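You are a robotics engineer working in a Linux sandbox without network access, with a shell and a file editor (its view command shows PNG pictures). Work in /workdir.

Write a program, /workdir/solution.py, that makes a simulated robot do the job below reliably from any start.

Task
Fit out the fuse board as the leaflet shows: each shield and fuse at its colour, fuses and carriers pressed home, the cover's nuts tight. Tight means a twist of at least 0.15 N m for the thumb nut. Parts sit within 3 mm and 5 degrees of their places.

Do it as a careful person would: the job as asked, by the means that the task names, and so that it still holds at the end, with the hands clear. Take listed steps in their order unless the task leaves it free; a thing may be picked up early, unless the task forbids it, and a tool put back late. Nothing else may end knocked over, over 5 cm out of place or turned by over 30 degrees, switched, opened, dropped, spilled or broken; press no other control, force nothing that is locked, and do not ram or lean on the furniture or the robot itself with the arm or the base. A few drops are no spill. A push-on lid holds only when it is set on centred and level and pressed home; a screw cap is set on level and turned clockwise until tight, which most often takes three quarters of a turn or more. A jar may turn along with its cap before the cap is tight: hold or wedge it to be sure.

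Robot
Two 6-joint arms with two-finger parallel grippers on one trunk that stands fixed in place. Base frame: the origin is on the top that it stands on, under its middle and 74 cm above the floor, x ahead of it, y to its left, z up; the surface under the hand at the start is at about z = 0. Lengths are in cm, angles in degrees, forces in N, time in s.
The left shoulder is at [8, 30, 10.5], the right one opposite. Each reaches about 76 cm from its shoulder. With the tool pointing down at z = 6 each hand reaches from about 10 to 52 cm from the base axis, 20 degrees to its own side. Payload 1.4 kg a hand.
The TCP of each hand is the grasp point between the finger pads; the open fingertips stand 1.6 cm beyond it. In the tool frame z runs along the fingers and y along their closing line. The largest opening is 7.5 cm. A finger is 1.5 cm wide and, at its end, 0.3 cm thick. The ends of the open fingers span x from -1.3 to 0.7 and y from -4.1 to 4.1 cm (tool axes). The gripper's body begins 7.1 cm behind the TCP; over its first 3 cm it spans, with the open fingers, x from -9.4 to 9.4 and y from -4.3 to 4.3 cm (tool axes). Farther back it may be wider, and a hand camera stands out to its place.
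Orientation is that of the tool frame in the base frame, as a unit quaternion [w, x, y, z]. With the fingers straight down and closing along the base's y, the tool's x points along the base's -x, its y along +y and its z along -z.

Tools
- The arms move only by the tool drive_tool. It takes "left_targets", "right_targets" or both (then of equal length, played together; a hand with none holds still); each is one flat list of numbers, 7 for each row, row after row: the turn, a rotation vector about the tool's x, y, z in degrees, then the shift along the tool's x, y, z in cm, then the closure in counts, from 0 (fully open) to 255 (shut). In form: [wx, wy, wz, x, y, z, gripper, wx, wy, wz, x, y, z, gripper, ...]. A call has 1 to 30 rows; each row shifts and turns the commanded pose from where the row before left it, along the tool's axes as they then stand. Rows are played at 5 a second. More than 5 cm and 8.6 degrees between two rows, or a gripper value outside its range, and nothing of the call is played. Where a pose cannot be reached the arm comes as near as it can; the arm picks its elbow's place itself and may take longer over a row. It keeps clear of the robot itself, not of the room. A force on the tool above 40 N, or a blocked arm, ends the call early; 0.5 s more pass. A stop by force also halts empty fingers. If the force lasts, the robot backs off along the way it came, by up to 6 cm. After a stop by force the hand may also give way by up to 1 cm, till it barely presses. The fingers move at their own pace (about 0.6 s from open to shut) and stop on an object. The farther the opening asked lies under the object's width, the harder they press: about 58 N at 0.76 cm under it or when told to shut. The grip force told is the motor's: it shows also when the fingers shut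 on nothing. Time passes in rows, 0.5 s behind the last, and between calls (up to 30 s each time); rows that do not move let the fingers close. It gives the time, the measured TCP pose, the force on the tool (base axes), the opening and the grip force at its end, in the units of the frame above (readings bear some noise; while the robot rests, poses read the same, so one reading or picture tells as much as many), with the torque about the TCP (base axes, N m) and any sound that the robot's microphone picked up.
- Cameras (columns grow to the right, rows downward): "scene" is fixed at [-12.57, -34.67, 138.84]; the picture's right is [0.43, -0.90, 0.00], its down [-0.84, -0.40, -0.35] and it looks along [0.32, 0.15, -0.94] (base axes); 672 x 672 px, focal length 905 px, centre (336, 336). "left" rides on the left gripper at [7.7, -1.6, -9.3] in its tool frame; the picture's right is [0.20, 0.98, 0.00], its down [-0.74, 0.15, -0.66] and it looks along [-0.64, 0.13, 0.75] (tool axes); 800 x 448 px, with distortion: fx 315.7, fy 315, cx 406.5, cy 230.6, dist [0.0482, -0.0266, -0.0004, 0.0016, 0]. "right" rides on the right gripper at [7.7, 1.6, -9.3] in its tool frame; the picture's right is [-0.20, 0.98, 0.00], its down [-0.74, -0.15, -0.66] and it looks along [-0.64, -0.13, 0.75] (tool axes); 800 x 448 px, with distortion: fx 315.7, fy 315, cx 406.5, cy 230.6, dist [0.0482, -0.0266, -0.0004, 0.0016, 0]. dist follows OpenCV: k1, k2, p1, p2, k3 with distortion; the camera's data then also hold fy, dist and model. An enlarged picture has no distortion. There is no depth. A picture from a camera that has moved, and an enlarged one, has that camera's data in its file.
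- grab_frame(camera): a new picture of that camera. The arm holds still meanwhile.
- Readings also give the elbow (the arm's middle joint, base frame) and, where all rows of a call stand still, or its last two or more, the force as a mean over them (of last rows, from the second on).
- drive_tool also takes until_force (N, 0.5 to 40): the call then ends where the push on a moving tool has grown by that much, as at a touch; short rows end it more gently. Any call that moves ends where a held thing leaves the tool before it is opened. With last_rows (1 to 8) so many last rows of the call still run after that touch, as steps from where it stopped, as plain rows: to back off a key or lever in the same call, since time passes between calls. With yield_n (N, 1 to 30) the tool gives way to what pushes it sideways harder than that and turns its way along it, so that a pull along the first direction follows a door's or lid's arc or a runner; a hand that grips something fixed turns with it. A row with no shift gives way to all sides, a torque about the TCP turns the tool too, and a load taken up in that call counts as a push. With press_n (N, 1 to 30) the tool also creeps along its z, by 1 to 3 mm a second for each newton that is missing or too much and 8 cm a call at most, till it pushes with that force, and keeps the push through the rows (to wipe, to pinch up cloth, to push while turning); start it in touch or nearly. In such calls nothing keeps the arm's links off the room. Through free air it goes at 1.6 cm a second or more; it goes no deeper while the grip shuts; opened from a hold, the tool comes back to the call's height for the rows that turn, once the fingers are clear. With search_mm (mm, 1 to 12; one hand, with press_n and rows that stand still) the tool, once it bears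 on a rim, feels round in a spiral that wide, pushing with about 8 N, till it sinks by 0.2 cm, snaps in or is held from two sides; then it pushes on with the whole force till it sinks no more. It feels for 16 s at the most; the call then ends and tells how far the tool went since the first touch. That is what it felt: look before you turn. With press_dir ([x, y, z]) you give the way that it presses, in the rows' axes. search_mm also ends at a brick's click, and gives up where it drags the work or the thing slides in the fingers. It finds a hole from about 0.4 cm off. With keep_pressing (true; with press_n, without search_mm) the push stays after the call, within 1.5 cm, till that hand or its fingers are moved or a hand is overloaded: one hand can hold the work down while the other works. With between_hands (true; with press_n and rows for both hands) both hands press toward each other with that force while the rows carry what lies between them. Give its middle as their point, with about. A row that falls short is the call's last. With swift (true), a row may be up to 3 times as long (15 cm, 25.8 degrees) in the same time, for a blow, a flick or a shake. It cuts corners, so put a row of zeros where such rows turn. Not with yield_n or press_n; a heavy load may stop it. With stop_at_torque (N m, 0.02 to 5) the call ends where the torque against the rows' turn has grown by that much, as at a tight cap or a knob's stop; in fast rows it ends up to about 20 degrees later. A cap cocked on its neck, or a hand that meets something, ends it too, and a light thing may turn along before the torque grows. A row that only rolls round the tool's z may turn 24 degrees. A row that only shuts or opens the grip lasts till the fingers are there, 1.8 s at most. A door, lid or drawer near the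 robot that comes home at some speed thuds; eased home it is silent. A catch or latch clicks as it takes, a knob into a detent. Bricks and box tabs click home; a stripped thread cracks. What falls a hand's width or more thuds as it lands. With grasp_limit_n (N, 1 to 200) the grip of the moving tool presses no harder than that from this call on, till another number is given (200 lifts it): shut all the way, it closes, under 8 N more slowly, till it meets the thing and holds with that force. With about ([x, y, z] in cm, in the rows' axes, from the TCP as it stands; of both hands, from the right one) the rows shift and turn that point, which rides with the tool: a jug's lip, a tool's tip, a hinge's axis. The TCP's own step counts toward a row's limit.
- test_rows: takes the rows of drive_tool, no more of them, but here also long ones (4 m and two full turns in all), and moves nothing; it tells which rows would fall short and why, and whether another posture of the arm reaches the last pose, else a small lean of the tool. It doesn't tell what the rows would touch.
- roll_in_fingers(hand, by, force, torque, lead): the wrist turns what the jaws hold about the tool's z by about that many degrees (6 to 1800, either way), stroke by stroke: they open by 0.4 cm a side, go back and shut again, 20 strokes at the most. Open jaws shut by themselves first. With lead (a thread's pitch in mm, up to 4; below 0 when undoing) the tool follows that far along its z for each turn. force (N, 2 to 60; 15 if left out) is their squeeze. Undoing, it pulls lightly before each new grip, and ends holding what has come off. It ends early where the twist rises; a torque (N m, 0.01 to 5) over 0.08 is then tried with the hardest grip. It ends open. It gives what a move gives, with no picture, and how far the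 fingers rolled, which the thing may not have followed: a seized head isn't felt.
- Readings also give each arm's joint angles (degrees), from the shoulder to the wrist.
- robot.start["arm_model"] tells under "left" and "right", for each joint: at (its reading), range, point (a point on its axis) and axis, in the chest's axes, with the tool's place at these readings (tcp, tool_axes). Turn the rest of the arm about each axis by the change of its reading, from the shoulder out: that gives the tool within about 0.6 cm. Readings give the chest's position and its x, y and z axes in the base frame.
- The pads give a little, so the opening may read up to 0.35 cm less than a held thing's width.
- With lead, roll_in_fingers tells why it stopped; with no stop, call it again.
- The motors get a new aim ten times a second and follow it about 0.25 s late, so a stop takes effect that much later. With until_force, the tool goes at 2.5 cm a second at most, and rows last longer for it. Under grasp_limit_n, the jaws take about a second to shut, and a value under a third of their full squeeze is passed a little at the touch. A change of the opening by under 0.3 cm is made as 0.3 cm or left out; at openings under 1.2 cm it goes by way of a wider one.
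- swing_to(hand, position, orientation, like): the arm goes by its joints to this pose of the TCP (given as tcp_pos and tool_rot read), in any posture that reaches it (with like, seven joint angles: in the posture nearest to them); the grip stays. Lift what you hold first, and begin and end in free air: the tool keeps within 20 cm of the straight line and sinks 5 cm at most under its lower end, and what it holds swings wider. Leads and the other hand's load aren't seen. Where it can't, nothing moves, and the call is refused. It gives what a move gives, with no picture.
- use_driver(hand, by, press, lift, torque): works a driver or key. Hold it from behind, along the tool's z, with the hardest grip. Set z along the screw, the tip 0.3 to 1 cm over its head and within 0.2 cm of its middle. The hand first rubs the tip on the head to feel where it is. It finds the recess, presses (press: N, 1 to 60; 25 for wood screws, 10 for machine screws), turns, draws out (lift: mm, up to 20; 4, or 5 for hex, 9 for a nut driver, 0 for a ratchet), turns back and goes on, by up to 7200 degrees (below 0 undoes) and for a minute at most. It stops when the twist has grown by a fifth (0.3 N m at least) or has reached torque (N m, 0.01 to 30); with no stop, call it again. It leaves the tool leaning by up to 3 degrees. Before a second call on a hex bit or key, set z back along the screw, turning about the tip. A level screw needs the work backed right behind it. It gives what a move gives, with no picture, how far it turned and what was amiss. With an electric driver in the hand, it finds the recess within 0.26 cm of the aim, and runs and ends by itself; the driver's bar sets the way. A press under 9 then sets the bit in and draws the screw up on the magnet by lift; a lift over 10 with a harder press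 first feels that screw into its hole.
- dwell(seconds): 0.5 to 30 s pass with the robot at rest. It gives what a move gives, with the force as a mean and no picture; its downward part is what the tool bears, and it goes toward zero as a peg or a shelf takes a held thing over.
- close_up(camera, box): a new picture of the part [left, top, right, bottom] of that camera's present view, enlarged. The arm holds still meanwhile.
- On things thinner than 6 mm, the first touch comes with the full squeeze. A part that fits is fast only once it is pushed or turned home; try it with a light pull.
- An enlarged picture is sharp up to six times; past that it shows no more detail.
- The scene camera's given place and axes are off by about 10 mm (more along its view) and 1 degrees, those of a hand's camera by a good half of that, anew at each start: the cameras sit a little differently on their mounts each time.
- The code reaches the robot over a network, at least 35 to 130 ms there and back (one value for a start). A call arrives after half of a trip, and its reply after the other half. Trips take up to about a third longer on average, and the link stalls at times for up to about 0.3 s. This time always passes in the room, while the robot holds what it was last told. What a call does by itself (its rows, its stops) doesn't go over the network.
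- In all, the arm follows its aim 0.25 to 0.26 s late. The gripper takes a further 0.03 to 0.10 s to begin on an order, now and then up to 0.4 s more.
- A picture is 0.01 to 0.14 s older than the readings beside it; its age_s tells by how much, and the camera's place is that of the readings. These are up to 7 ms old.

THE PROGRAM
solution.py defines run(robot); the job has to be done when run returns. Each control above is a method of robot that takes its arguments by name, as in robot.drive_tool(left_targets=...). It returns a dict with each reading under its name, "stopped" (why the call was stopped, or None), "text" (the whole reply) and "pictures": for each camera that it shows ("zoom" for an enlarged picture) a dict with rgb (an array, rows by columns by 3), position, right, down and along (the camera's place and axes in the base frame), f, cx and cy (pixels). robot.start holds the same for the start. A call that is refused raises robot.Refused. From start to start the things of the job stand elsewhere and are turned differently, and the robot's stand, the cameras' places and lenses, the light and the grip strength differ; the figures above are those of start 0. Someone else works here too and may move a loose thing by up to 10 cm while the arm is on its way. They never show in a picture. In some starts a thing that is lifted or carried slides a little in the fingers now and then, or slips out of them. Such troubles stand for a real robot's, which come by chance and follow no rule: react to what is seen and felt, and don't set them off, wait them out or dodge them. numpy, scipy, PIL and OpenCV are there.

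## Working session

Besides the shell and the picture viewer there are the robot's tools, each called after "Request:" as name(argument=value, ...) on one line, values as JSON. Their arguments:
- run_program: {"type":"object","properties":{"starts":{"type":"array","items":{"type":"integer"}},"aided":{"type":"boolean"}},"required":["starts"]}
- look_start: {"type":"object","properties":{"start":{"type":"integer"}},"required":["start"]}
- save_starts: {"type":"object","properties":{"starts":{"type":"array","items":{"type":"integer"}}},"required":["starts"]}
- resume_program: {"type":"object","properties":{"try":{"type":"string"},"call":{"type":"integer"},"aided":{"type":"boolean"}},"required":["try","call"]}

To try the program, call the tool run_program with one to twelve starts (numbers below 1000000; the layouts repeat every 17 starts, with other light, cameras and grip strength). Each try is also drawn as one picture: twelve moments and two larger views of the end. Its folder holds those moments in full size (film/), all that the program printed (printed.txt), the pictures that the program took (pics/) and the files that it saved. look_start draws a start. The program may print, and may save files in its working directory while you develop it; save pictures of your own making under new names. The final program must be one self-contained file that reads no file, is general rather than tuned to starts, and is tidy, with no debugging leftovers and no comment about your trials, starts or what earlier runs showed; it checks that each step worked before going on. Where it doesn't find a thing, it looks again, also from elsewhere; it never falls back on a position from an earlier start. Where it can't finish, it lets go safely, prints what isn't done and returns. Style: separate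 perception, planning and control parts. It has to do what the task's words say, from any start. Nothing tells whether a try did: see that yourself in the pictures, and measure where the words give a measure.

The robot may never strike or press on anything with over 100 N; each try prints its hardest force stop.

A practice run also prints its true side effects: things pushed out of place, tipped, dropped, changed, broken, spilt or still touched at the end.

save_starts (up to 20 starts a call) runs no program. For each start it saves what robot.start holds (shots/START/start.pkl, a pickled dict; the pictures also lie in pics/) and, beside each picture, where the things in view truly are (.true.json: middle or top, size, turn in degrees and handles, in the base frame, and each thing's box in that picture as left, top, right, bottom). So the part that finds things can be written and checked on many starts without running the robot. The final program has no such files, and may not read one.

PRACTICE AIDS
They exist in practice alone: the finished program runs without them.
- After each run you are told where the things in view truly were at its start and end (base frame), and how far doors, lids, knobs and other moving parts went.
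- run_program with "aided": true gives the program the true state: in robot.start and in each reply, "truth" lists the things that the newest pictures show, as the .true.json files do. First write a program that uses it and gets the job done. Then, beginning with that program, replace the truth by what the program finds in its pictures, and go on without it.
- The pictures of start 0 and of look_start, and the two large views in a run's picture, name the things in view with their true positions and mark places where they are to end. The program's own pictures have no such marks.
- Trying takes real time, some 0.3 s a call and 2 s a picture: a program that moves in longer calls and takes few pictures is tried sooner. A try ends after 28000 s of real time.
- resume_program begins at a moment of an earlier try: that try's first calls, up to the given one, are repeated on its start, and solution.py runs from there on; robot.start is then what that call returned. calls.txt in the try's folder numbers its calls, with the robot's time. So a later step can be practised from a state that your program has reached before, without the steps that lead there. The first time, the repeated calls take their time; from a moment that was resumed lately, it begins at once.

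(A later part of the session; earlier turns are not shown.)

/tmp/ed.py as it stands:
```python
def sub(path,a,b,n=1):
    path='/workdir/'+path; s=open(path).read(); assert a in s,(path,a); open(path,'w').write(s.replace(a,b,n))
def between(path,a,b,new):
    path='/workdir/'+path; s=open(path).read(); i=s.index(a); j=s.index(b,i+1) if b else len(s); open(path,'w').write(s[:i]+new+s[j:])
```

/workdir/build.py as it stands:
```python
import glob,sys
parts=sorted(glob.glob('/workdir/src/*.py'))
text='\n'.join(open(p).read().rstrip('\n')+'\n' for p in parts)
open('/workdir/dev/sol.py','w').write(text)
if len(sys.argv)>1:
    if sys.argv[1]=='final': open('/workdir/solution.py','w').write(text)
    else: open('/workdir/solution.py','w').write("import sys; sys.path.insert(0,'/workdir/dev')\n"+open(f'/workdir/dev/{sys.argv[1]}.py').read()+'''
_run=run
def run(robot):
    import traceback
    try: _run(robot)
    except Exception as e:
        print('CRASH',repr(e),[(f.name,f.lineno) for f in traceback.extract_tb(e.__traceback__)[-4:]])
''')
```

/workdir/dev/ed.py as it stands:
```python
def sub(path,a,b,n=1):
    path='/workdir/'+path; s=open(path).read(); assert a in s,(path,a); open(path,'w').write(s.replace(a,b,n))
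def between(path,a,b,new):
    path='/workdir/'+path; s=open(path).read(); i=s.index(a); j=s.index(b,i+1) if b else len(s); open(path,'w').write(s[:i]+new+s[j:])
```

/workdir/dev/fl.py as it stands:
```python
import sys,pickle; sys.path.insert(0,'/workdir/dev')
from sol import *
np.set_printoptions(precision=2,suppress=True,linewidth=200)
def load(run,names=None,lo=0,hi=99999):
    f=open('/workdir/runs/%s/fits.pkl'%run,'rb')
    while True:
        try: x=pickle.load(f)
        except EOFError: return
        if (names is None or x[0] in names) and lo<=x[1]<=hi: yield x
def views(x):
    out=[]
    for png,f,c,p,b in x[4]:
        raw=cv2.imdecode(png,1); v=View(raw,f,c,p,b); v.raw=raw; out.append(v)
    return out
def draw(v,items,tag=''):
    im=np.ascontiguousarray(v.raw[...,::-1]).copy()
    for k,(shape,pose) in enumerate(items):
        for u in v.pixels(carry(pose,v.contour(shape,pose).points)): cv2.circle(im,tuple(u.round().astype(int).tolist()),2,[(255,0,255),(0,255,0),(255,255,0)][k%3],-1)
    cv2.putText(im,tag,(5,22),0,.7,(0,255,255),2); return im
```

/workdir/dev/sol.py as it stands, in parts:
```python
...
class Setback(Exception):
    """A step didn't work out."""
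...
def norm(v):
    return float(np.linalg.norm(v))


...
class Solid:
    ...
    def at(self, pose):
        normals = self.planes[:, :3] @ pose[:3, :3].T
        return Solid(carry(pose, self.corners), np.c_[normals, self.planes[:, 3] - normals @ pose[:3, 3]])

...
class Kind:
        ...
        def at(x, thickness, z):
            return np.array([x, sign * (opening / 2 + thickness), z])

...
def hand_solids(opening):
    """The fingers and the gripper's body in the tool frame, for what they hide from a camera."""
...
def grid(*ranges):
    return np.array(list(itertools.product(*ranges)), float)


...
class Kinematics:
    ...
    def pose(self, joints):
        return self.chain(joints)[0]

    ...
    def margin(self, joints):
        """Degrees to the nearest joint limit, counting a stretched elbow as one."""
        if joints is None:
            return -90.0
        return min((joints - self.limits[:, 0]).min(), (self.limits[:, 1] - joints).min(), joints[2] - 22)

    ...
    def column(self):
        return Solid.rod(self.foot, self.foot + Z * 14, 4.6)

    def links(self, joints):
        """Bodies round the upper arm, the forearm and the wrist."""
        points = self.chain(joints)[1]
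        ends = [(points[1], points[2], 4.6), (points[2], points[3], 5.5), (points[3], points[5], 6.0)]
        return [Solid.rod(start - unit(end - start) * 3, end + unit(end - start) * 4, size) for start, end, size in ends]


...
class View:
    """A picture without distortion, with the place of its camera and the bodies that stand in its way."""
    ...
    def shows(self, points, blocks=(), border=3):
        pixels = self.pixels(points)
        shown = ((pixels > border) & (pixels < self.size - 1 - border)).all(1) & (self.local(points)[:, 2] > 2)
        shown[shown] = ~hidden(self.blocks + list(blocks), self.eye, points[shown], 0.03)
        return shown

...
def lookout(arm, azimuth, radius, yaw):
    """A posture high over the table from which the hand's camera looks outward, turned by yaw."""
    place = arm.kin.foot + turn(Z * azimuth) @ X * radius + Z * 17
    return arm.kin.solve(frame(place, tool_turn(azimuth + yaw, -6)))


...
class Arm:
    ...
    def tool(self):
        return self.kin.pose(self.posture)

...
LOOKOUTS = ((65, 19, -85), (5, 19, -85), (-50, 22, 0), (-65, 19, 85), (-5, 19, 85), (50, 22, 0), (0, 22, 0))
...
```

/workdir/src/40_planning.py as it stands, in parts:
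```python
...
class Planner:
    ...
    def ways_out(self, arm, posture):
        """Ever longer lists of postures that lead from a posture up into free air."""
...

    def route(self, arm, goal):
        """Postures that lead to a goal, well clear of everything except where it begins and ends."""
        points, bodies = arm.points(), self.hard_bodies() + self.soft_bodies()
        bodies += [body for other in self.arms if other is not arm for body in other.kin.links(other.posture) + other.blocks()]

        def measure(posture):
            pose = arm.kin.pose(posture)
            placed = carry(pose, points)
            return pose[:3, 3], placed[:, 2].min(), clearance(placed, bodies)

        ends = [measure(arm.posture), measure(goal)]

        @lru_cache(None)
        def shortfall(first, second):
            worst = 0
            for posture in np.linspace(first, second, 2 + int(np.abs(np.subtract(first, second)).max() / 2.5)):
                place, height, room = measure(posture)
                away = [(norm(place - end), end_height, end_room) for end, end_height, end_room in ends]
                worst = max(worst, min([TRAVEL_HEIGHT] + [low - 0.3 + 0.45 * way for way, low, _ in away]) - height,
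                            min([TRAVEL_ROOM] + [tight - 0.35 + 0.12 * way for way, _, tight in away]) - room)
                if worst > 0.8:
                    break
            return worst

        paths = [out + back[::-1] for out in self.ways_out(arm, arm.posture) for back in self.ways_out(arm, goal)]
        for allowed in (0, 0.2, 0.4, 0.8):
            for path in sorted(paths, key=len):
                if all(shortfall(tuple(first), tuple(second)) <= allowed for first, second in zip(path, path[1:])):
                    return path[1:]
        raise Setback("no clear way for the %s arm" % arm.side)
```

```bash
cd /workdir && python3 - <<'E'
import sys; sys.path.insert(0,'/workdir/dev')
from ed import *
sub('src/40_planning.py','''    def route(self, arm, goal):
        """Postures that lead to a goal, well clear of everything except where it begins and ends."""
''','''    def route(self, arm, goal):
        """Postures that lead to a goal; if there is no other way, the hand first backs out as it came."""
        for lead in self.ways_out(arm, arm.posture)[:-1][:3]:
            onward = self.clear_way(arm, lead[-1], goal)
            if onward:
                return lead[1:] + onward
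        raise Setback("no clear way for the %s arm" % arm.side)

    def clear_way(self, arm, start, goal):
        """Postures, if any, that lead to a goal, well clear of everything except where they begin and end."""
''')
sub('src/40_planning.py','ends = [measure(arm.posture), measure(goal)]','ends = [measure(start), measure(goal)]')
sub('src/40_planning.py','paths = [out + back[::-1] for out in self.ways_out(arm, arm.posture)','paths = [out + back[::-1] for out in self.ways_out(arm, start)')
sub('src/40_planning.py','''                    return path[1:]
        raise Setback("no clear way for the %s arm" % arm.side)''','''                    return path[1:]
        return None''')
E
python3 build.py; cat > dev/t42.py <<'E'
from fl import *
import glob
for f in sorted(glob.glob('/workdir/runs/0[67]*/route_*.pkl')):
    try: pl,side,goal=pickle.load(open(f,'rb'))
    except Exception as e: print(f,'old'); continue
    arm=[a for a in pl.arms if a.side==side][0]
    try: print(f,arm.tool[:3,3],[arm.kin.pose(p)[:3,3].round() for p in pl.route(arm,goal)])
    except Setback as s: print(f,s,arm.tool[:3,3],arm.kin.pose(goal)[:3,3])
E
cd dev; python3 t42.py | cut -c1-250; cd ..; grep '!!' runs/073_start146/log.txt runs/073_start155/log.txt runs/073_start14[3-578]/log.txt | cut -c1-200
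```

```text
/workdir/runs/073_start142/route_1498.pkl [19.65 -0.28  7.29] [array([19.,  2., 10.]), array([10., 54., 16.])]
/workdir/runs/073_start155/route_1270.pkl [10.73 39.42  4.06] [array([11., 40.,  7.]), array([11., 41.,  9.]), array([12., 42., 13.]), array([18., -0., 11.]), array([18., -0.,  9.])]
runs/073_start146/log.txt:[1032] !! Trying again: the cover can't be found
runs/073_start146/log.txt:[1175] !! Trying again: the cover can't be found
runs/073_start146/log.txt:[1318] !! Trying again: the cover can't be found
runs/073_start146/log.txt:[1461] !! Trying again: the cover can't be found
runs/073_start146/log.txt:[1604] !! Trying again: the cover can't be found
runs/073_start146/log.txt:[1747] !! Trying again: the cover can't be found
runs/073_start146/log.txt:[1890] !! Trying again: the cover can't be found
runs/073_start146/log.txt:[2033] !! Trying again: the cover can't be found
runs/073_start146/log.txt:[2557] !! The fuse board is fitted out.
runs/073_start155/log.txt:[209] !! Trying again: the green shield has gone
runs/073_start155/log.txt:[1243] !! Trying again: no hand can take the nut
runs/073_start155/log.txt:[1270] !! Trying again: no clear way for the left arm
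runs/073_start155/log.txt:[1496] !! The fuse board is fitted out.
runs/073_start143/log.txt:[1449] !! The fuse board is fitted out.
runs/073_start144/log.txt:[444] !! Trying again: the fingers didn't get hold of the blue fuse
runs/073_start144/log.txt:[1663] !! The fuse board is fitted out.
runs/073_start145/log.txt:[64] !! Trying again: the white shield has gone
runs/073_start145/log.txt:[1383] !! The fuse board is fitted out.
runs/073_start147/log.txt:[1455] !! The fuse board is fitted out.
runs/073_start148/log.txt:[1521] !! The fuse board is fitted out.
```

```bash
cd /workdir && head -12 runs/073_start146/log.txt | cut -c1-420; grep -n "cover" runs/073_start146/log.txt | cut -c1-200 | head -20; sed -n '100,194p' src/36_world.py; sed -n '1,140p' src/34_detect.py
```

```text
[44]    board r 0.92 [ 31.24 -29.88  -0.89] slope 3.6 yaw -92.1 off [-0.   -0.02  0.08 -0.02  0.04 -0.01] B [ 33.43 -30.29 -91.93]
[46]    board r 0.92 [ 33.53 -30.47   0.13] slope 0.3 yaw -92.0 off [ 0.02  0.01  0.06 -0.05 -0.19 -0.03] B [ 33.27 -30.1  -90.47]
[48]    board r 0.91 [ 33.08 -29.91  -0.07] slope 0.4 yaw -90.3 off [-0.03 -0.04 -0.   -0.07  0.17  0.07] B [ 33.01 -30.26 -90.62]
[51]    board l 0.85 [ 29.75 -29.41  -2.02] slope 3.5 yaw -93.1 off [-0.05 -0.02  0.11 -0.04 -0.16 -0.02] B [ 33.01 -30.3  -91.12]
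[53]    board l 0.76 [ 32.75 -30.75   0.29] slope 0.6 yaw -91.4 off [ 0.01 -0.1   0.09 -0.3  -0.18 -0.24] B [ 33.04 -29.98 -90.31]
[55]    board l 0.80 [ 32.94 -29.74  -0.25] slope 0.4 yaw -90.3 off [-0.06 -0.02 -0.05 -0.23  0.01 -0.01] B [ 33.03 -29.93 -90.2 ]
[56]    observe 19.2s rest [22.8, -8.9, 1.2] 0.95; carrier [10.1, -57.1, 1.6] 0.95; white shield [31.4, 3.3, 0.5] 0.97; blue shield [43.9, -22.1, 0.5] 0.91; red shield [42.6, 5.6, 0.5] 0.97; green shield [47.0, -2.7, 0.5] 0.85; nut [31.5, 8.2, 0.7] 0.96; nut [22.9, 13.1, 0.7] 0.94; white fuse [39.8, -9.7, 0.3] 0.87; blue fuse [36.8, -13.2, 0.5] 0.85; red fuse [24.3, -3.7, 1.9] 0.79; green fuse [32.8, -2.8, 0.8] 0.90
[56]    observe 20.5s carrier [12.9, -46.9, 1.6] 0.95; carrier [27.0, -77.9, 1.6] 0.93; carrier [26.3, -64.8, 1.6] 0.80
[56]    known [('rest', [22.8, -8.9, 1.2], np.float64(0.92)), ('carrier', [10.1, -57.1, 1.6], np.float64(0.95)), ('white shield', [31.4, 3.3, 0.5], np.float64(0.97)), ('blue shield', [43.9, -22.1, 0.5], np.float64(0.78)), ('red shield', [42.6, 5.6, 0.5], np.float64(0.97)), ('green shield', [47.0, -2.7, 0.5], np.float64(0.86)), ('nut', [31.5, 8.2, 0.7], np.float64(0.95)), ('nut', [22.9, 13.1, 0.7], np.float64(0.94)), 
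[56] checkpoint survey
[56] == white shield t 73
[56]    choose white shield [31.4  3.3  0.5] right cost 0.1 open 6.9 skew 0 lean 0 direct
295:[889] == cover t 0
369:[1032] !! Trying again: the cover can't be found
443:[1175] !! Trying again: the cover can't be found
517:[1318] !! Trying again: the cover can't be found
591:[1461] !! Trying again: the cover can't be found
665:[1604] !! Trying again: the cover can't be found
739:[1747] !! Trying again: the cover can't be found
813:[1890] !! Trying again: the cover can't be found
887:[2033] !! Trying again: the cover can't be found
916:[2118]    observe 1.3s cover [42.2, -60.5, 2.6] 0.55
919:[2120]    choose cover [ 42.2  -60.53   2.6 ] right cost 1.6 open 6.5 skew 0 lean 20 direct
920:[2124]    observe 1.1s cover [41.5, -60.0, 2.6] 0.87
921:[2125]    thing r 0.86 [ 41.65 -60.01   2.48] slope 0.8 yaw 116.8 cover -> [ 41.65 -60.02   2.53] 0 117 0.86
922:[2128]    thing r 0.93 [ 41.62 -60.06   2.48] slope 0.4 yaw 116.7 cover -> [ 41.63 -60.05   2.52] 0 117 0.93
923:[2131]    thing r 0.97 [ 41.65 -60.05   2.55] slope 0.3 yaw 116.7 cover -> [ 41.65 -60.03   2.56] 0 117 0.97
933:[2179] >> seated cover [-0.01 -0.   -0.03  0.4   0.1  -0.25] [([32.6, -30.0, 8.3], -90.0, 0, [5.7, 10.9])]
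934:[2179] checkpoint cover
    def missing(self, kind):
        return kind.count - sum(thing.kind is kind and thing.score > 0 for thing in self.things)

    def fitted_bodies(self, board=None):
        board = self.board if board is None else board
        return [solid.at(board @ thing.home) for thing in self.fitted() for solid in thing.kind.solids]

    def fixtures(self):
        """The bodies that stay where they are."""
        bodies = BOARD.shape.bodies(self.board) + self.fitted_bodies()
        return bodies + (LEAFLET.shape.bodies(self.leaflet) if self.leaflet is not None else [])

    def known(self, kind=None):
        return [thing for thing in self.loose(kind) if thing.score > 0]

    def burden(self, thing):
        """A fuse that lies on top of a thing, or None."""
        for other in self.known():
            if other.kind.family == "fuse" and thing.kind.family != "fuse" and other.place[2] > thing.place[2]:
                if (np.abs(carry(inverse(thing.pose), other.place)[:2]) < thing.kind.half[:2] + 0.2).all():
                    return other
        return None

    def bearer(self, thing):
        """The loose thing that a fuse lies on or leans on, or None."""
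        others = [other for other in self.known() if other.kind.family != "fuse" and thing.kind.family == "fuse"]
        return next((other for other in others if not thing.on_table
                     and clearance(thing.place[None], other.bodies()) < thing.kind.height + 1), None)

    def shapes(self, but=None):
        """The bodies of the fixtures and of the larger loose things."""
        return self.fixtures() + [body for thing in self.known() if thing is not but and thing.kind.family != "fuse"
                                  for body in thing.kind.shape.bodies(thing.pose)]

    def beds(self, kind):
        """The places on which a fuse may lie in the rest's cradles, and on or in the board's clips."""
        cradles = [(*place[:2], CRADLE_FLOOR) for rest in self.known(REST) for place in carry(rest.pose, CRADLES)]
        clips = grid([slot_x(slot) for slot in range(4)], [0], [CLIP_FLOOR, CLIP_FLOOR + mouth(kind)])
        return np.array([*cradles, *carry(self.board, clips)])

    def grounded(self, kind, found, view, doubt):
        """A fit that is moved along its line of sight to where something bears it, if its height may be that far off."""
        pose = straightened(kind, found.pose)
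        if slope(pose) < kind.flat or toppled(kind, pose):
            pose = frame(pose[:3, 3], settled(kind, pose)[:3, :3])
        height, pixel = kind.rise(pose), view.pixels(pose[:3, 3])
        options = [frame(view.ground(pixel, height), pose[:3, :3])]
        if kind.family == "fuse" and slope(pose) < kind.flat:
            bodies, axis = self.shapes(), np.outer(np.linspace(-1, 1, 9), Y * kind.half[1])
            for body in bodies:
                on_top = frame(view.ground(pixel, body.corners[:, 2].max() + height), pose[:3, :3])
                options += [on_top] * bool(clearance(carry(on_top, axis - Z * height), [body]) < 0.3)
            beds = [(bed, frame(view.ground(pixel, bed[2] + height), pose[:3, :3])) for bed in self.beds(kind)]
            bedded = [each for bed, each in beds if norm((bed - each[:3, 3])[:2]) < 0.5]
            options = bedded or [each for each in options if clearance(carry(each, axis), bodies) > 0] or options
        nearest = min(options, key=lambda each: abs(each[2, 3] - pose[2, 3] - 0.25 * kind.depth_doubt))
        return found._replace(pose=nearest if abs(nearest[2, 3] - pose[2, 3]) < doubt else pose)

    def observe(self, view, around=None, radius=None, level=0):
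        """Finds the loose things at about a level in a view, or within radius of a place, and updates their poses."""
        plan, blocks, taken = Plan(view, level + PLAN_HEIGHT, around, radius, self.board), self.fixtures(), {}
        for kind in LOOSE[bool(level):]:
            if self.loose(kind) or self.missing(kind):
                same = taken.setdefault(kind.colour, [])
                alike = [thing.kind.hull.at(thing.pose) for thing in self.known()
                         if thing.score > 0.2 and thing.kind.colour in ALIKE.get(kind.colour, ())]
                expected = [thing.place for thing in self.known(kind) if plan.should_show(thing, blocks)]
                fits = detect(plan, kind, blocks, same + alike, expected, kind in self.upset)
                fits = [found for found in fits if not self.false_alarm(kind, found)]
                self.merge(kind, [self.grounded(kind, found, view, 0.4 + 0.035 * view.eye[2]) for found in fits], plan, blocks)
                same += [kind.hull.at(found.pose) for found in fits]

    def merge(self, kind, fits, plan, blocks):
        known = self.loose(kind)
        while known and fits:
            thing, index = min(itertools.product(known, range(len(fits))),
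                               key=lambda pair: norm(pair[0].place - fits[pair[1]].pose[:3, 3]))
            if norm(thing.place - fits[index].pose[:3, 3]) > 4.5:
                break
            found = fits.pop(index)
            known_better = thing.toppled and thing.score > 0.8 and norm(thing.place - found.pose[:3, 3]) < 1
            doubt = 0.15 if abs(thing.place[2] - found.pose[2, 3]) < 1.5 else -0.02
            if found.score > thing.score - doubt and not known_better:
                thing.take(found)
            known.remove(thing)
        for thing in known:
            if plan.should_show(thing, blocks):
                thing.score = min(thing.score, 0.2)
        for found in fits:
            weakest = min(known, key=lambda thing: thing.score, default=None)
            if sum(thing.kind is kind for thing in self.things) < kind.count:
                self.things.append(Thing(kind, found))
            elif weakest is not None and (weakest.score < found.score - 0.1 or kind.count == 1 and found.score > 0.85):
                weakest.take(found)
                known.remove(weakest)

CELL = 0.2
PLAN_HEIGHT = 0.9    # above what the things lie on
TABLE = ((0.0, 68.0), (-88.0, 88.0))
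TABLE_REACH = 63    # how far the table goes on to either side of the board
ALIKE = {"white": ["cream"], "brass": ["cream", "wood"]}


def ramp(value, low, high):
    return np.clip((value - low) / (high - low), 0, 1)


def stitch(whole, tiles):
    """One sharp view from a whole picture and from enlargements of its parts, given row by row."""
    count, size = len(tiles), whole["rgb"].shape[0]
    part, rows = size // count, []
    for j, row in enumerate(tiles):
        rows.append([])
        for i, tile in enumerate(row):
            small = cv2.resize(tile["rgb"], (part, part), interpolation=cv2.INTER_AREA) + 1.0
            ratio = (whole["rgb"][j * part:(j + 1) * part, i * part:(i + 1) * part] + 1.0) / small
            rows[-1].append(cv2.transform(tile["rgb"], np.diag(np.median(ratio, axis=(0, 1)))))
    first = tiles[0][0]
    rgb = np.vstack([np.hstack(row) for row in rows])
    return View(rgb, first["f"], (first["cx"], first["cy"]), camera_pose(first))


class Plan:
    """A view laid flat onto a level plane, with how much each cell of it shows of each colour."""

    def __init__(self, view, height, around=None, radius=None, board=None):
        self.view, self.height = view, height
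        limits = np.array(TABLE)
        if around is not None:
            limits = np.clip(np.array(around)[:2, None] + (-radius, radius), limits[:, :1] - 8, limits[:, 1:])
        self.xs, self.ys = (np.arange(low, high + CELL, CELL) for low, high in limits)
        points = np.stack(np.broadcast_arrays(self.xs[:, None], self.ys[None, :], height), axis=-1)
        local = view.local(points)
        pixels = view.project(local)
        self.shown = (local[..., 2] > 2) & ((pixels > 0) & (pixels < view.size - 1)).all(-1)
        if board is not None:
            self.shown &= np.abs(self.ys - board[1, 3]) < TABLE_REACH
        log = view.sample(pixels)
        light, red, blue = log.mean(-1), log[..., 0] - log[..., 1], log[..., 2] - log[..., 1]
        grey = self.shown & (np.abs(red) < 0.22) & (np.abs(blue) < 0.25)
        if grey.sum() > 100:
            grey &= light > np.percentile(light[grey], 75) - 0.5
            red, blue = red - np.median(red[grey]), blue - np.median(blue[grey])
            grey &= np.hypot(red, blue) < 0.08
        lighter = light - self.surroundings(light, grey)
        self.colours = {
            "white": ramp(lighter, 0.05, 0.2) * ramp(np.hypot(red, blue), 0.2, 0.12),
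            "blue": ramp(blue - red, 0.35, 0.6),
            "red": ramp(red, 0.55, 0.8),
            "green": ramp(-red, 0.2, 0.4) * ramp(-blue, 0.0, 0.15),
            "cream": ramp(-blue, 0.07, 0.14) * ramp(-blue, 0.55, 0.45) * ramp(np.abs(red), 0.2, 0.13),
            "brass": ramp(-blue, 0.25, 0.55) * ramp(red, 0.55, 0.45) * ramp(red, -0.15, -0.05),
            "wood": ramp(-blue, 0.2, 0.35) * ramp(red, 0.1, 0.18) * ramp(red, 0.5, 0.4),
            "brown": ramp(red, 0.08, 0.2) * ramp(-lighter, 0.25, 0.5),
            "dark": ramp(-lighter, 0.2, 0.5) * ramp(red, 0.02, 0.1)}

    @staticmethod
    def surroundings(light, grey):
        """How light the bare table is round each cell."""
        weight = grey.astype(np.float32)
        mean = (light * weight).sum() / (weight.sum() + 1e-3)
        return (blur(light * weight, 3.0) + 0.02 * mean) / (blur(weight, 3.0) + 0.02)

    def should_show(self, thing, blocks):
        """Whether a thing's place and all round it show clearly."""
        corners = thing.place + grid((-1, 1), (-1, 1), [0]) * (thing.kind.half.max() + 1.5)
        within = (corners[:, :2] > (self.xs[0], self.ys[0])).all() and (corners[:, :2] < (self.xs[-1], self.ys[-1])).all()
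        sharp = abs(thing.place[2] - self.height) < 2 and self.view.scale(thing.place) > 11
        return within and sharp and self.view.shows(corners, blocks, 12).all()

    def spots(self, colour, size, least, most):
        """Places where a patch of the colour, about size cm across, stands out; the clearest first."""
        share = (self.colours[colour] * self.shown).astype(np.float32)
        response = blur(share, 0.35 * size) - blur(share, 0.9 * size)
        window = np.ones((2 * round(0.3 * size / CELL) + 1,) * 2, np.uint8)
        rows, columns = np.nonzero((response == cv2.dilate(response, window)) & (response > least))
        order = np.argsort(-response[rows, columns])[:most]
        return np.c_[self.xs[rows[order]], self.ys[columns[order]], np.full(len(order), self.height)]


def blur(image, size):
    """A plan blurred over size cm."""
    shrink = max(1, int(size / CELL / 3))
    small = cv2.resize(image, None, fx=1 / shrink, fy=1 / shrink, interpolation=cv2.INTER_AREA)
    small = cv2.GaussianBlur(small, (0, 0), size / CELL / shrink)
    return cv2.resize(small, image.shape[::-1], interpolation=cv2.INTER_CUBIC)


# How to seek each family: size of its patch of colour, least response, yaws to try, radius and grain of the scan,
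# and the score that is enough.
Search = namedtuple("Search", "size least yaws radius grain enough")
SEARCHES = {
    "board": Search(16, 0.08, range(-135, -44, 5), 6.0, 0.35, 0.33),
    "rest": Search(8, 0.08, range(0, 180, 8), 4.0, 0.3, 0.55),
    "cover": Search(12, 0.025, range(0, 180, 5), 5.0, 0.25, 0.55),
    "carrier": Search(4, 0.1, range(0, 180, 12), 1.5, 0.18, 0.65),
    "shield": Search(4.5, 0.05, range(0, 180, 12), 1.5, 0.15, 0.62),
    "nut": Search(2.2, 0.1, [0], 0.8, 0.12, 0.4),
    "fuse": Search(1.6, 0.04, range(0, 180, 15), 0.5, 0.1, 0.58)}
ROUGHLY_FLAT = spread_of(1, 1, 1, 3, 3, 10)
ANY_SLOPE = spread_of(1, 1, 1.2, 15, 1, 15)
ANY_TURN = spread_of(1, 1, 1, 6, 6, 6)


def lying_poses(kind, spot):
    return [upright(spot, yaw) for yaw in SEARCHES[kind.family].yaws]


def leaning_poses(spot):
    return [frame(spot, turn(Z * yaw) @ turn(X * tilt)) for tilt, step in ((28, 24), (55, 30), (88, 360)) for yaw in range(0, 360, step)]


def hollowness(view, pose, blocks):
    """How much the brightness steps at the rim of a carrier's top or underside, whichever shows; None if neither does."""
    eye = carry(inverse(pose), view.eye)
    rim = np.vstack([grid((-1.2, 1.2), np.linspace(-1.5, 1.5, 7), [0]), grid(np.linspace(-0.6, 0.6, 4), (-2.12, 2.12), [0])])
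    level = Z * np.sign(eye[2]) * CARRIER_HALF[2]
    outer, inner = carry(pose, rim + level), carry(pose, np.clip(rim, (-0.7, -1.6, 0), (0.7, 1.6, 0)) + level)
    shown = view.shows(outer, blocks) & view.shows(inner, blocks)
    if shown.sum() < 12 or abs(unit(eye - level)[2]) * view.scale(pose[:3, 3]) < 8:
        return None
    return np.median(np.abs((view.colours(outer) - view.colours(inner))[shown].mean(1)))


def vetted(view, kind, found, blocks):
    """A fit that is checked for what its outline doesn't tell."""
    if kind is CARRIER:
        step = hollowness(view, found.pose, blocks)
        if step is not None and (step > 0.24) == (carry(inverse(found.pose), view.eye)[2] > 0):
            return found._replace(pose=stepped(found.pose, (0, 0, 0, 0, 180, 0)))
    return found if kind.family != "fuse" or fuse_like(view, kind, found, blocks) else found._replace(score=0.55 * found.score)


def facing_side(view, kind, found):
    """The point on a fuse's waist that faces the camera, in the fuse's frame."""
```

```bash
cd /workdir && sed -n '/^def detect/,/^def find_board/p' src/34_detect.py; sed -n '/^def spot_kind/,/^def /p' src/34_detect.py; ls runs/073_start146/dbg | awk -F_ '($1>=889 && $1<=1032) || ($1>=2110 && $1<=2119)' | tr '\n' ' '; ls runs/073_start146/ runs/073_start146/pics | head -30
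```

```text
def detect(plan, kind, blocks, taken=(), expected=(), upset=False):
    """Fits of a kind of thing wherever its colour shows in a plan or it is expected, the best first.

    Blocks are bodies that hide it; taken are bodies whose colour is already accounted for.
    """
    search, view, fits = SEARCHES[kind.family], plan.view, []
    spots = plan.spots(kind.colour, search.size, search.least, 200)
    for spot in [*spots[view.shows(spots, list(blocks) + list(taken))][:kind.count + 7], *expected]:
        if all(norm(spot[:2] - found.pose[:2, 3]) > kind.half[:2].min() for found in fits):
            found = identify(view, kind, spot, plan.height - PLAN_HEIGHT, blocks, upset)
            found = found._replace(score=found.score * ramp(view.share(kind.shape, found.pose, blocks), 0.1, 0.4))
            if found.score > search.enough:
                fits.append(found)
    fits.sort(key=lambda found: -found.score)
    return [found for k, found in enumerate(fits)
            if all(norm(found.pose[:2, 3] - other.pose[:2, 3]) > kind.half[:2].min() for other in fits[:k])]


def find_board(views, guess, doubt, blocks):
def spot_kind(view, kind, poses, radius, blocks, tries, grain):
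    """The best fit of a kind of thing within radius of some poses, whichever way the light makes it look."""
    spread = ANY_SLOPE if kind.family == "fuse" else ROUGHLY_FLAT
    found = best_of(locate([view], shape, poses, radius, spread, blocks, tries, grain) for shape in kind.looks)
    return vetted(view, kind, found, blocks)


def spot_upset(view, kind, falls, spot, level, blocks):
0889_08_seated.jpg 0904_09_observe.jpg 0918_10_observe.jpg 0932_11_observe.jpg 0937_12_observe.jpg 0938_13_observe.jpg 0939_14_observe.jpg 0940_15_observe.jpg 0943_16_observe.jpg 0944_17_observe.jpg 0945_18_observe.jpg 0946_19_observe.jpg 0949_20_observe.jpg 0950_21_observe.jpg 0951_22_observe.jpg 0952_23_observe.jpg 0955_24_observe.jpg 0956_25_observe.jpg 0957_26_observe.jpg 0958_27_observe.jpg 0961_28_observe.jpg 0962_29_observe.jpg 0963_30_observe.jpg 0964_31_observe.jpg 0967_32_observe.jpg 0968_33_observe.jpg 0969_34_observe.jpg 0970_35_observe.jpg 0973_36_observe.jpg 0974_37_observe.jpg 0975_38_observe.jpg 0976_39_observe.jpg 0981_40_observe.jpg 0982_41_observe.jpg 0983_42_observe.jpg 0984_43_observe.jpg 0987_44_observe.jpg 0988_45_observe.jpg 0989_46_observe.jpg 0990_47_observe.jpg 0993_48_observe.jpg 0994_49_observe.jpg 0995_50_observe.jpg 0996_51_observe.jpg 0999_52_observe.jpg 1000_53_observe.jpg 1001_54_observe.jpg 1002_55_observe.jpg 1005_56_observe.jpg 1006_57_observe.jpg 1007_58_observe.jpg 1008_59_observe.jpg 1011_60_observe.jpg 1012_61_observe.jpg 1013_62_observe.jpg 1014_63_observe.jpg 1017_64_observe.jpg 1018_65_observe.jpg 1019_66_observe.jpg 1020_67_observe.jpg 1025_68_board.jpg 1026_69_observe.jpg 1026_70_observe.jpg 1026_71_observe.jpg 1027_72_observe.jpg 1027_73_observe.jpg 1027_74_observe.jpg 1030_75_board.jpg 1031_76_observe.jpg 1031_77_observe.jpg 1031_78_observe.jpg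 1032_79_observe.jpg 1032_80_observe.jpg 1032_81_observe.jpg 2111_16_observe.jpg 2112_17_observe.jpg 2113_18_observe.jpg 2114_19_observe.jpg 2117_20_observe.jpg 2118_21_observe.jpg 2119_22_observe.jpg runs/073_start146/:
calls.txt
cp_bluecarrier.pkl
cp_bluefuse.pkl
cp_blueshield.pkl
cp_cover.pkl
cp_greencarrier.pkl
cp_greenfuse.pkl
cp_greenshield.pkl
cp_leftnut.pkl
cp_redcarrier.pkl
cp_redfuse.pkl
cp_redshield.pkl
cp_rightnut.pkl
cp_survey.pkl
cp_whitecarrier.pkl
cp_whitefuse.pkl
cp_whiteshield.pkl
dbg
film
film.png
fits.pkl
lag.pkl
log.txt
pics
printed.txt
solution.py

runs/073_start146/pics:
000_left.json
```

```bash
cd /workdir && python3 - <<'E'
import cv2,glob,numpy as np
d='runs/073_start146/dbg/'
a=[cv2.resize(cv2.imread(glob.glob(d+n+'*')[0]),(760,760),interpolation=cv2.INTER_AREA) for n in('0904','0932')]
fs=sorted(f for f in glob.glob(d+'*observe*') if 937<=int(f.split('/')[-1][:4])<=976)
b=[cv2.resize(cv2.imread(f),(380,213),interpolation=cv2.INTER_AREA) for f in fs]
cv2.imwrite('v/a.png',np.hstack(a)); cv2.imwrite('v/b.png',np.vstack([np.hstack(b[i:i+4]) for i in range(0,28,4)]))
E
sed -n '/^def identify/,/^def detect/p' src/34_detect.py
```

```text
def identify(view, kind, spot, level, blocks, upset=False):
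    """The best fit of a kind of thing that lies near a spot, at about a level, and that may have been upset."""
    search, fuse = SEARCHES[kind.family], kind.family == "fuse"
    spot = spot * (1, 1, 0) if kind is BOARD else view.ground(view.pixels(spot), level + kind.height)
    found = spot_kind(view, kind, lying_poses(kind, spot), search.radius, blocks, 2, search.grain)
    if fuse and found.score < 0.75 and (kind.colour != "white" or view.scale(spot) > 18):
        poses = leaning_poses(spot + unit(view.eye - spot) * 0.6)
        found = best_of([found, spot_kind(view, kind, poses, search.radius, blocks, 3, search.grain)])
    for falls, good in ((kind.falls, 1.0), (kind.leans, 0.8)):
        if upset and falls and found.score < good:
            found = best_of([found, spot_upset(view, kind, falls, spot, level, blocks)])
    return found


def spot_fallen_cover(view, lost, blocks):
    """The best fit of the cover where it has come down on the board or against it from a pose."""
    poses = [upright((*lost[:2, 3], height), bearing(lost[:3, 0]) + yaw) @ frame(rotation=turn(Y * dip) @ turn(X * tilt))
             for height, dip in ((9, 0), (11.5, 0), (5.5, 0), (6.5, -22), (6.5, 22))
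             for yaw in range(-18, 19, 6) for tilt in range(-36, 37, 18)]
    return locate([view], COVER.shape, poses, 7, spread_of(1, 1, 1, 10, 7, 6), blocks, 10, 0.25)


def detect(plan, kind, blocks, taken=(), expected=(), upset=False):
```

View /workdir/v/a.png

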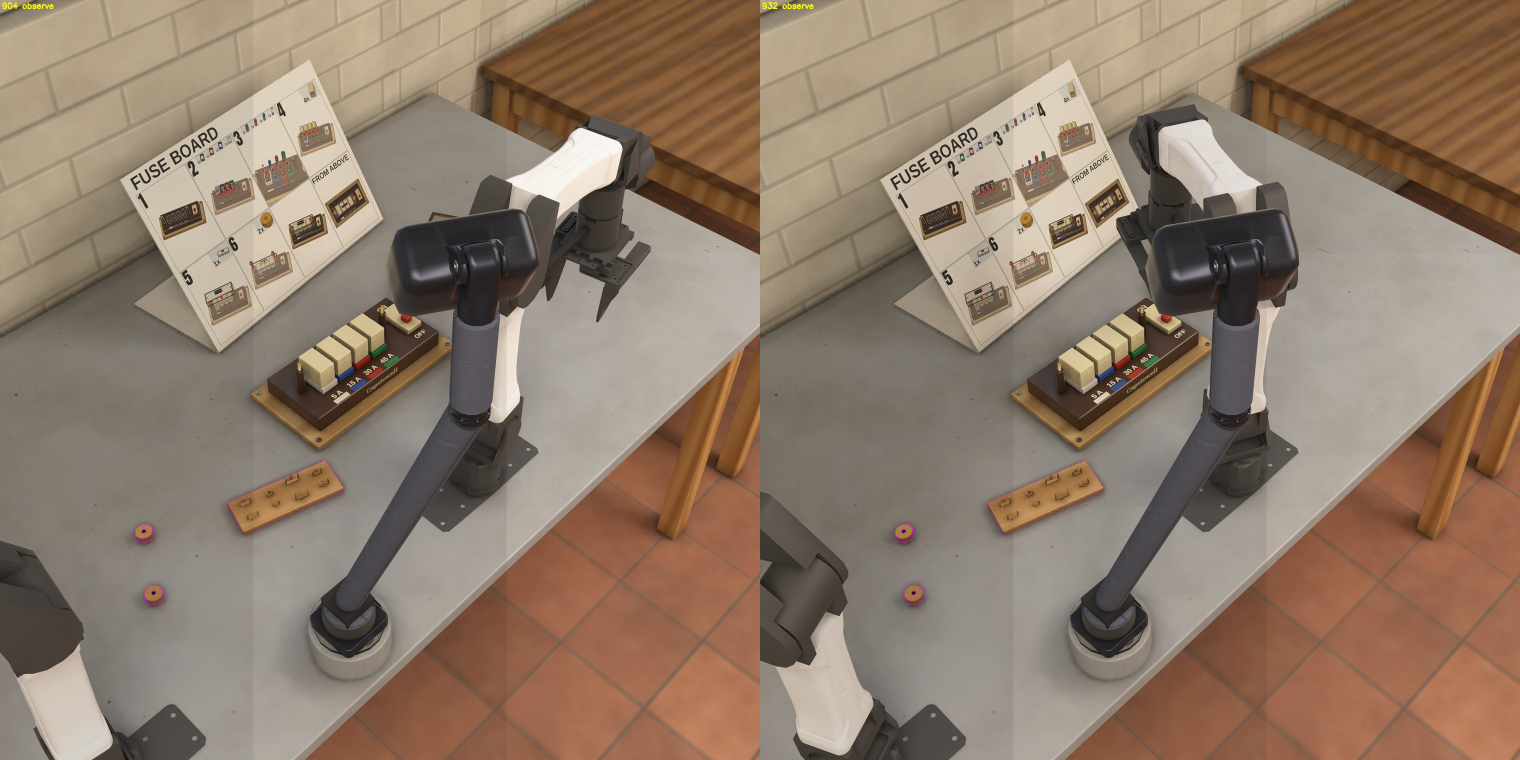

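View /workdir/v/b.png

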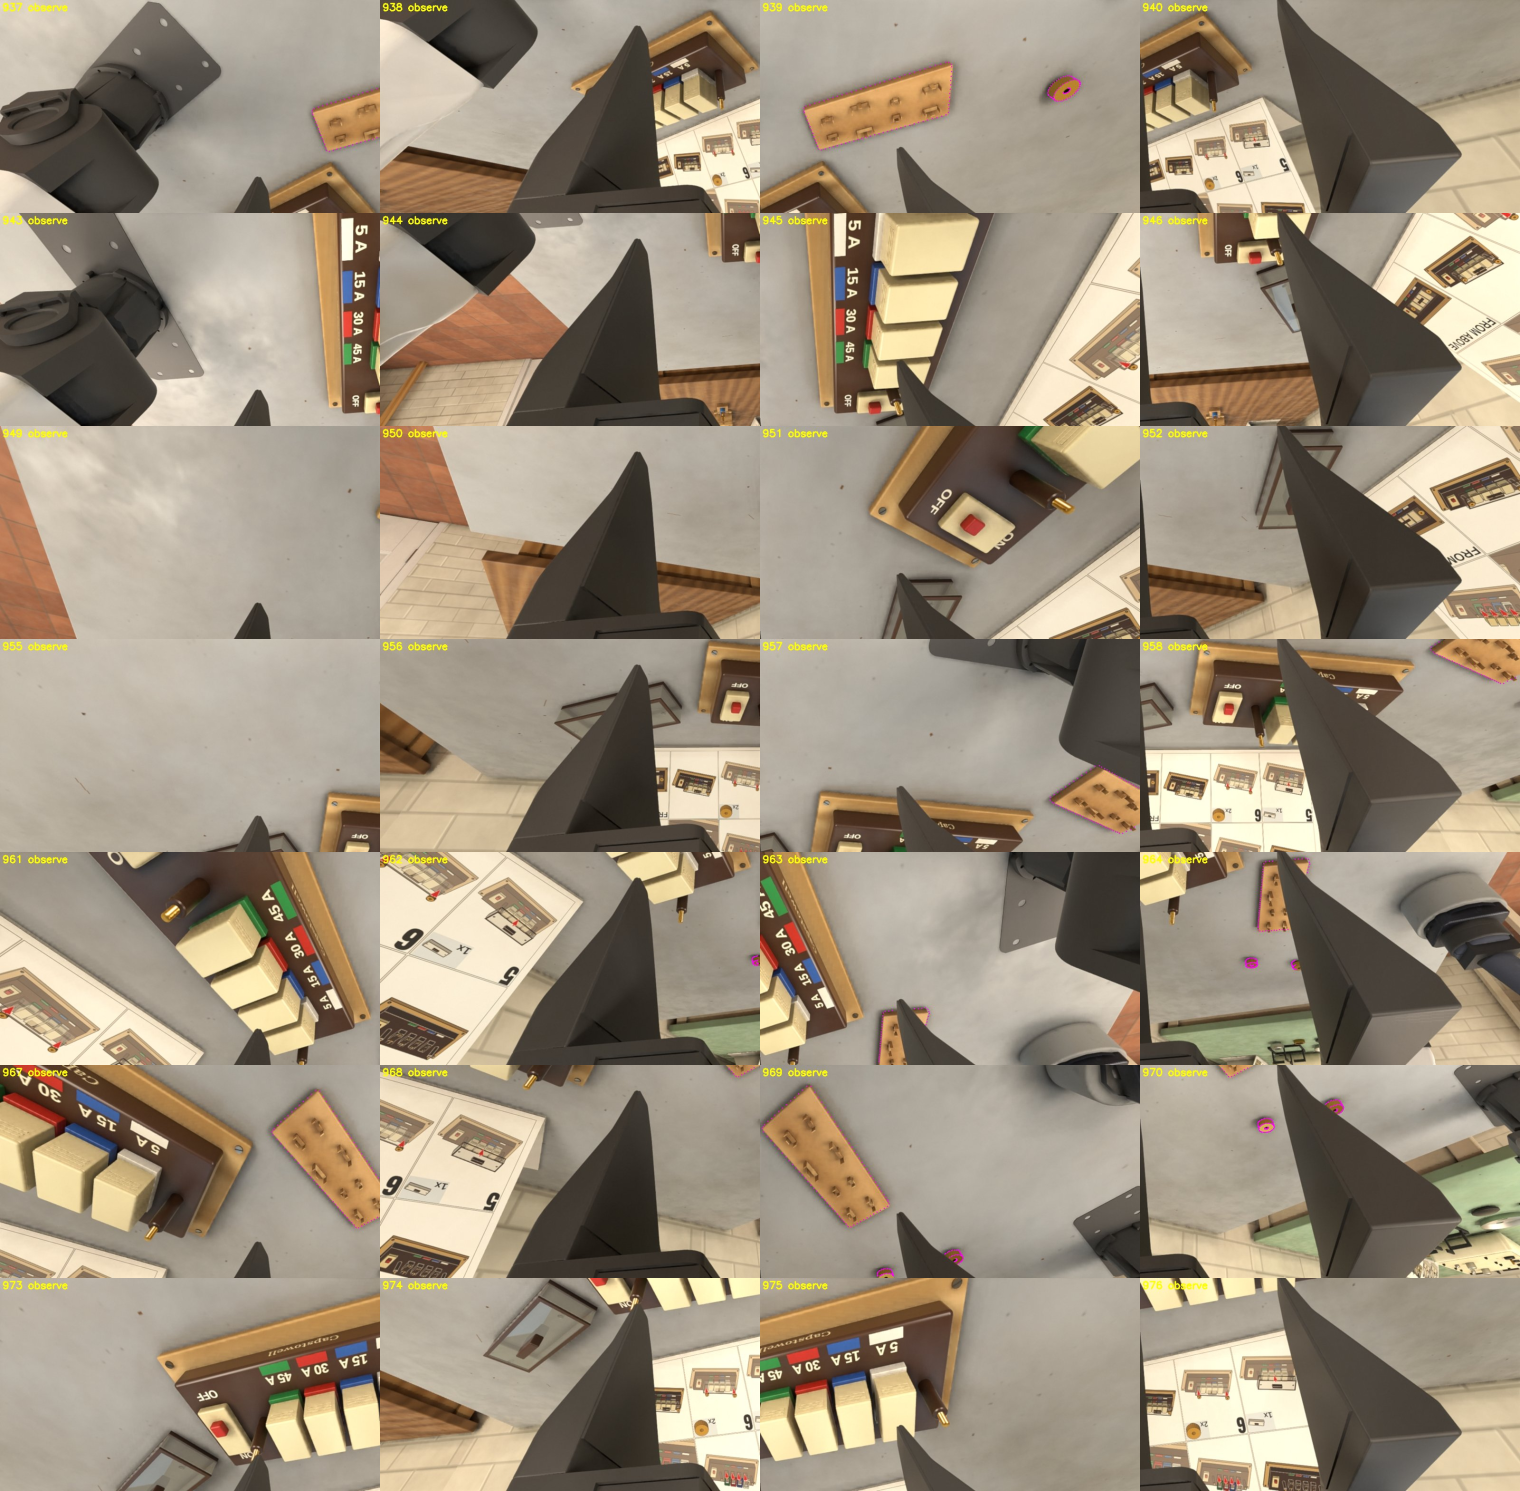

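```bash
cd /workdir && cat > dev/t43.py <<'E'
from fl import *
job,_,start,kinds=pickle.load(open('/workdir/runs/073_start146/cp_survey.pkl','rb'))
arm=job.arms[1]; foot=arm.kin.foot
P=grid(np.arange(6,56,2.),np.arange(-86,1,2.),[1]); r=np.linalg.norm(P-foot,axis=1); P=P[(r>11)&(r<56)]
def cover(place,size):
    j=lookout(arm,*place)
    if arm.kin.margin(j)<5: return None
    tool=arm.kin.pose(j); cam=tool@arm.mount
    blocks=[s.at(tool) for s in hand_solids(7.5)]+[arm.kin.column()]+arm.kin.links(j)[:1]
    v=View(np.zeros((448,800,3),np.uint8),315,(406,230),cam,blocks)
    ok=np.ones(len(P),bool)
    for d in ((0,0),(1,0),(-1,0),(0,1),(0,-1)): ok&=v.shows(P+np.r_[d,0]*size)
    dist=np.linalg.norm(P-v.eye,axis=1)
    return ok&(dist<45)
def show(c):
    for x in np.arange(54,5,-4.):
        print(''.join((lambda m:' ' if not m.any() else '.123456789'[min(9,int(c[m][0]))])((P[:,0]==x)&(P[:,1]==y)) for y in np.arange(0,-87,-2.)))
for size in (2,5):
    c=sum(cover(p,size).astype(int) for p in LOOKOUTS); print(size,(c>0).mean()); show(c)
C={}
for p in itertools.product(range(-80,71,10),(19,24,29,34),(-85,-55,-30,0,30,55,85)):
    a=cover(p,2)
    if a is not None: C[p]=(a,cover(p,5))
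print(len(C))
n2=np.zeros(len(P));n5=np.zeros(len(P))
for k in range(20):
    p=max(C,key=lambda p:(C[p][0]*.3**n2).sum()+(C[p][1]*.3**n5).sum()); n2+=C[p][0]; n5+=C[p][1]; print(p,'%.2f %.2f'%((n2>0).mean(),(n5>0).mean())); del C[p]
    if k in(8,): show(n5)
E
cd dev; python3 t43.py
```

```text
Traceback (most recent call last):
  File "/workdir/dev/t43.py", line 19, in <module>
    c=sum(cover(p,size).astype(int) for p in LOOKOUTS); print(size,(c>0).mean()); show(c)
  File "/workdir/dev/t43.py", line 19, in <genexpr>
    c=sum(cover(p,size).astype(int) for p in LOOKOUTS); print(size,(c>0).mean()); show(c)
          ^^^^^^^^^^^^^^^^^^^^
AttributeError: 'NoneType' object has no attribute 'astype'
```

```bash
cd /workdir/dev && sed -i 's/margin(j)<5: return None/margin(j)<(1 if place in LOOKOUTS else 5): print(place,j) if place in LOOKOUTS else 0; return None/' t43.py && python3 t43.py
```

```text
(65, 19, -85) [ 57.23 -16.21 107.28  87.59  95.85  77.16]Traceback (most recent call last):
  File "/workdir/dev/t43.py", line 19, in <module>
    c=sum(cover(p,size).astype(int) for p in LOOKOUTS); print(size,(c>0).mean()); show(c)
  File "/workdir/dev/t43.py", line 19, in <genexpr>
    c=sum(cover(p,size).astype(int) for p in LOOKOUTS); print(size,(c>0).mean()); show(c)
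          ^^^^^^^^^^^^^^^^^^^^
AttributeError: 'NoneType' object has no attribute 'astype'
```

```bash
cd /workdir/dev && sed -i 's/(1 if place in LOOKOUTS/(-9 if place in LOOKOUTS/' t43.py && python3 t43.py
```

```text
2 0.8523706896551724
 .........1122223333221.......              
...111111222234333344322211......           
1211111221222344444443222121.......         
332122112321234445444332331111..11...       
233332224333445454554233331111222221..      
2244333344444455554433334322323322222...    
223322344455445533434444443333333222221..   
2233323334444343332334444444433222222211..  
122222223343343331133334444432222111111...  
1222222211233444333333333333322111111...... 
111111222222       22111222222222111111.... 
1121111122           11..11111111111111.... 
...111111.           11111111111111111..... 
5 0.7618534482758621
 .........1111222232211.......              
...111...11222323333222221.......           
.111111..1112233333222211..........         
22111111.1212224333332221.1111...1...       
221222121233444433433222212111111221..      
2222322334334445422334323211122222222...    
223232232333443332222234433333232222221..   
122221333443311211211334444332222211111...  
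1212222333332233112222223333322221111.....  
111122111112222222122211122222111111....... 
111....11222       11.....111111........... 
1....11111           ......111111111111.... 
...11111..           ..1....1111111111..... 
176
(0, 19, -30) 0.37 0.28
(-50, 29, 30) 0.61 0.49
(30, 19, 30) 0.80 0.67
(-50, 29, 0) 0.89 0.77
(30, 24, -55) 0.93 0.84
(40, 24, 55) 0.96 0.88
(-20, 19, -30) 0.97 0.91
(-60, 29, 30) 0.98 0.92
(70, 24, -55) 0.99 0.94
 22221.11122112221111..11111..              
2222211211221233442222322111.1111           
22222212211222334433443332111111122         
3444331321223243353234333231121122322       
22344422223333333423433452243222332222      
3333343312333442422343434244333432222211    
.23333242222444334322134444443333332...11   
112333331133322333443333244444433321111111  
222222322221222223333333321334443332211111  
2223333221111112211233333321233333322222222 
1111222.....       ..2222222233433233322221 
112221....           .111111112222222222211 
222211....           ..11111111221121111... 
(-60, 29, 0) 0.99 0.96
(-20, 24, -55) 0.99 0.97
(30, 24, 55) 0.99 0.98
(70, 19, -30) 0.99 0.98
(-50, 29, -30) 0.99 0.98
(0, 24, -55) 0.99 0.98
(-80, 29, 0) 0.99 0.98
(10, 24, 30) 0.99 0.98
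(-40, 29, 30) 0.99 0.98
(60, 24, -55) 0.99 0.98
(-70, 24, 55) 0.99 0.98
```

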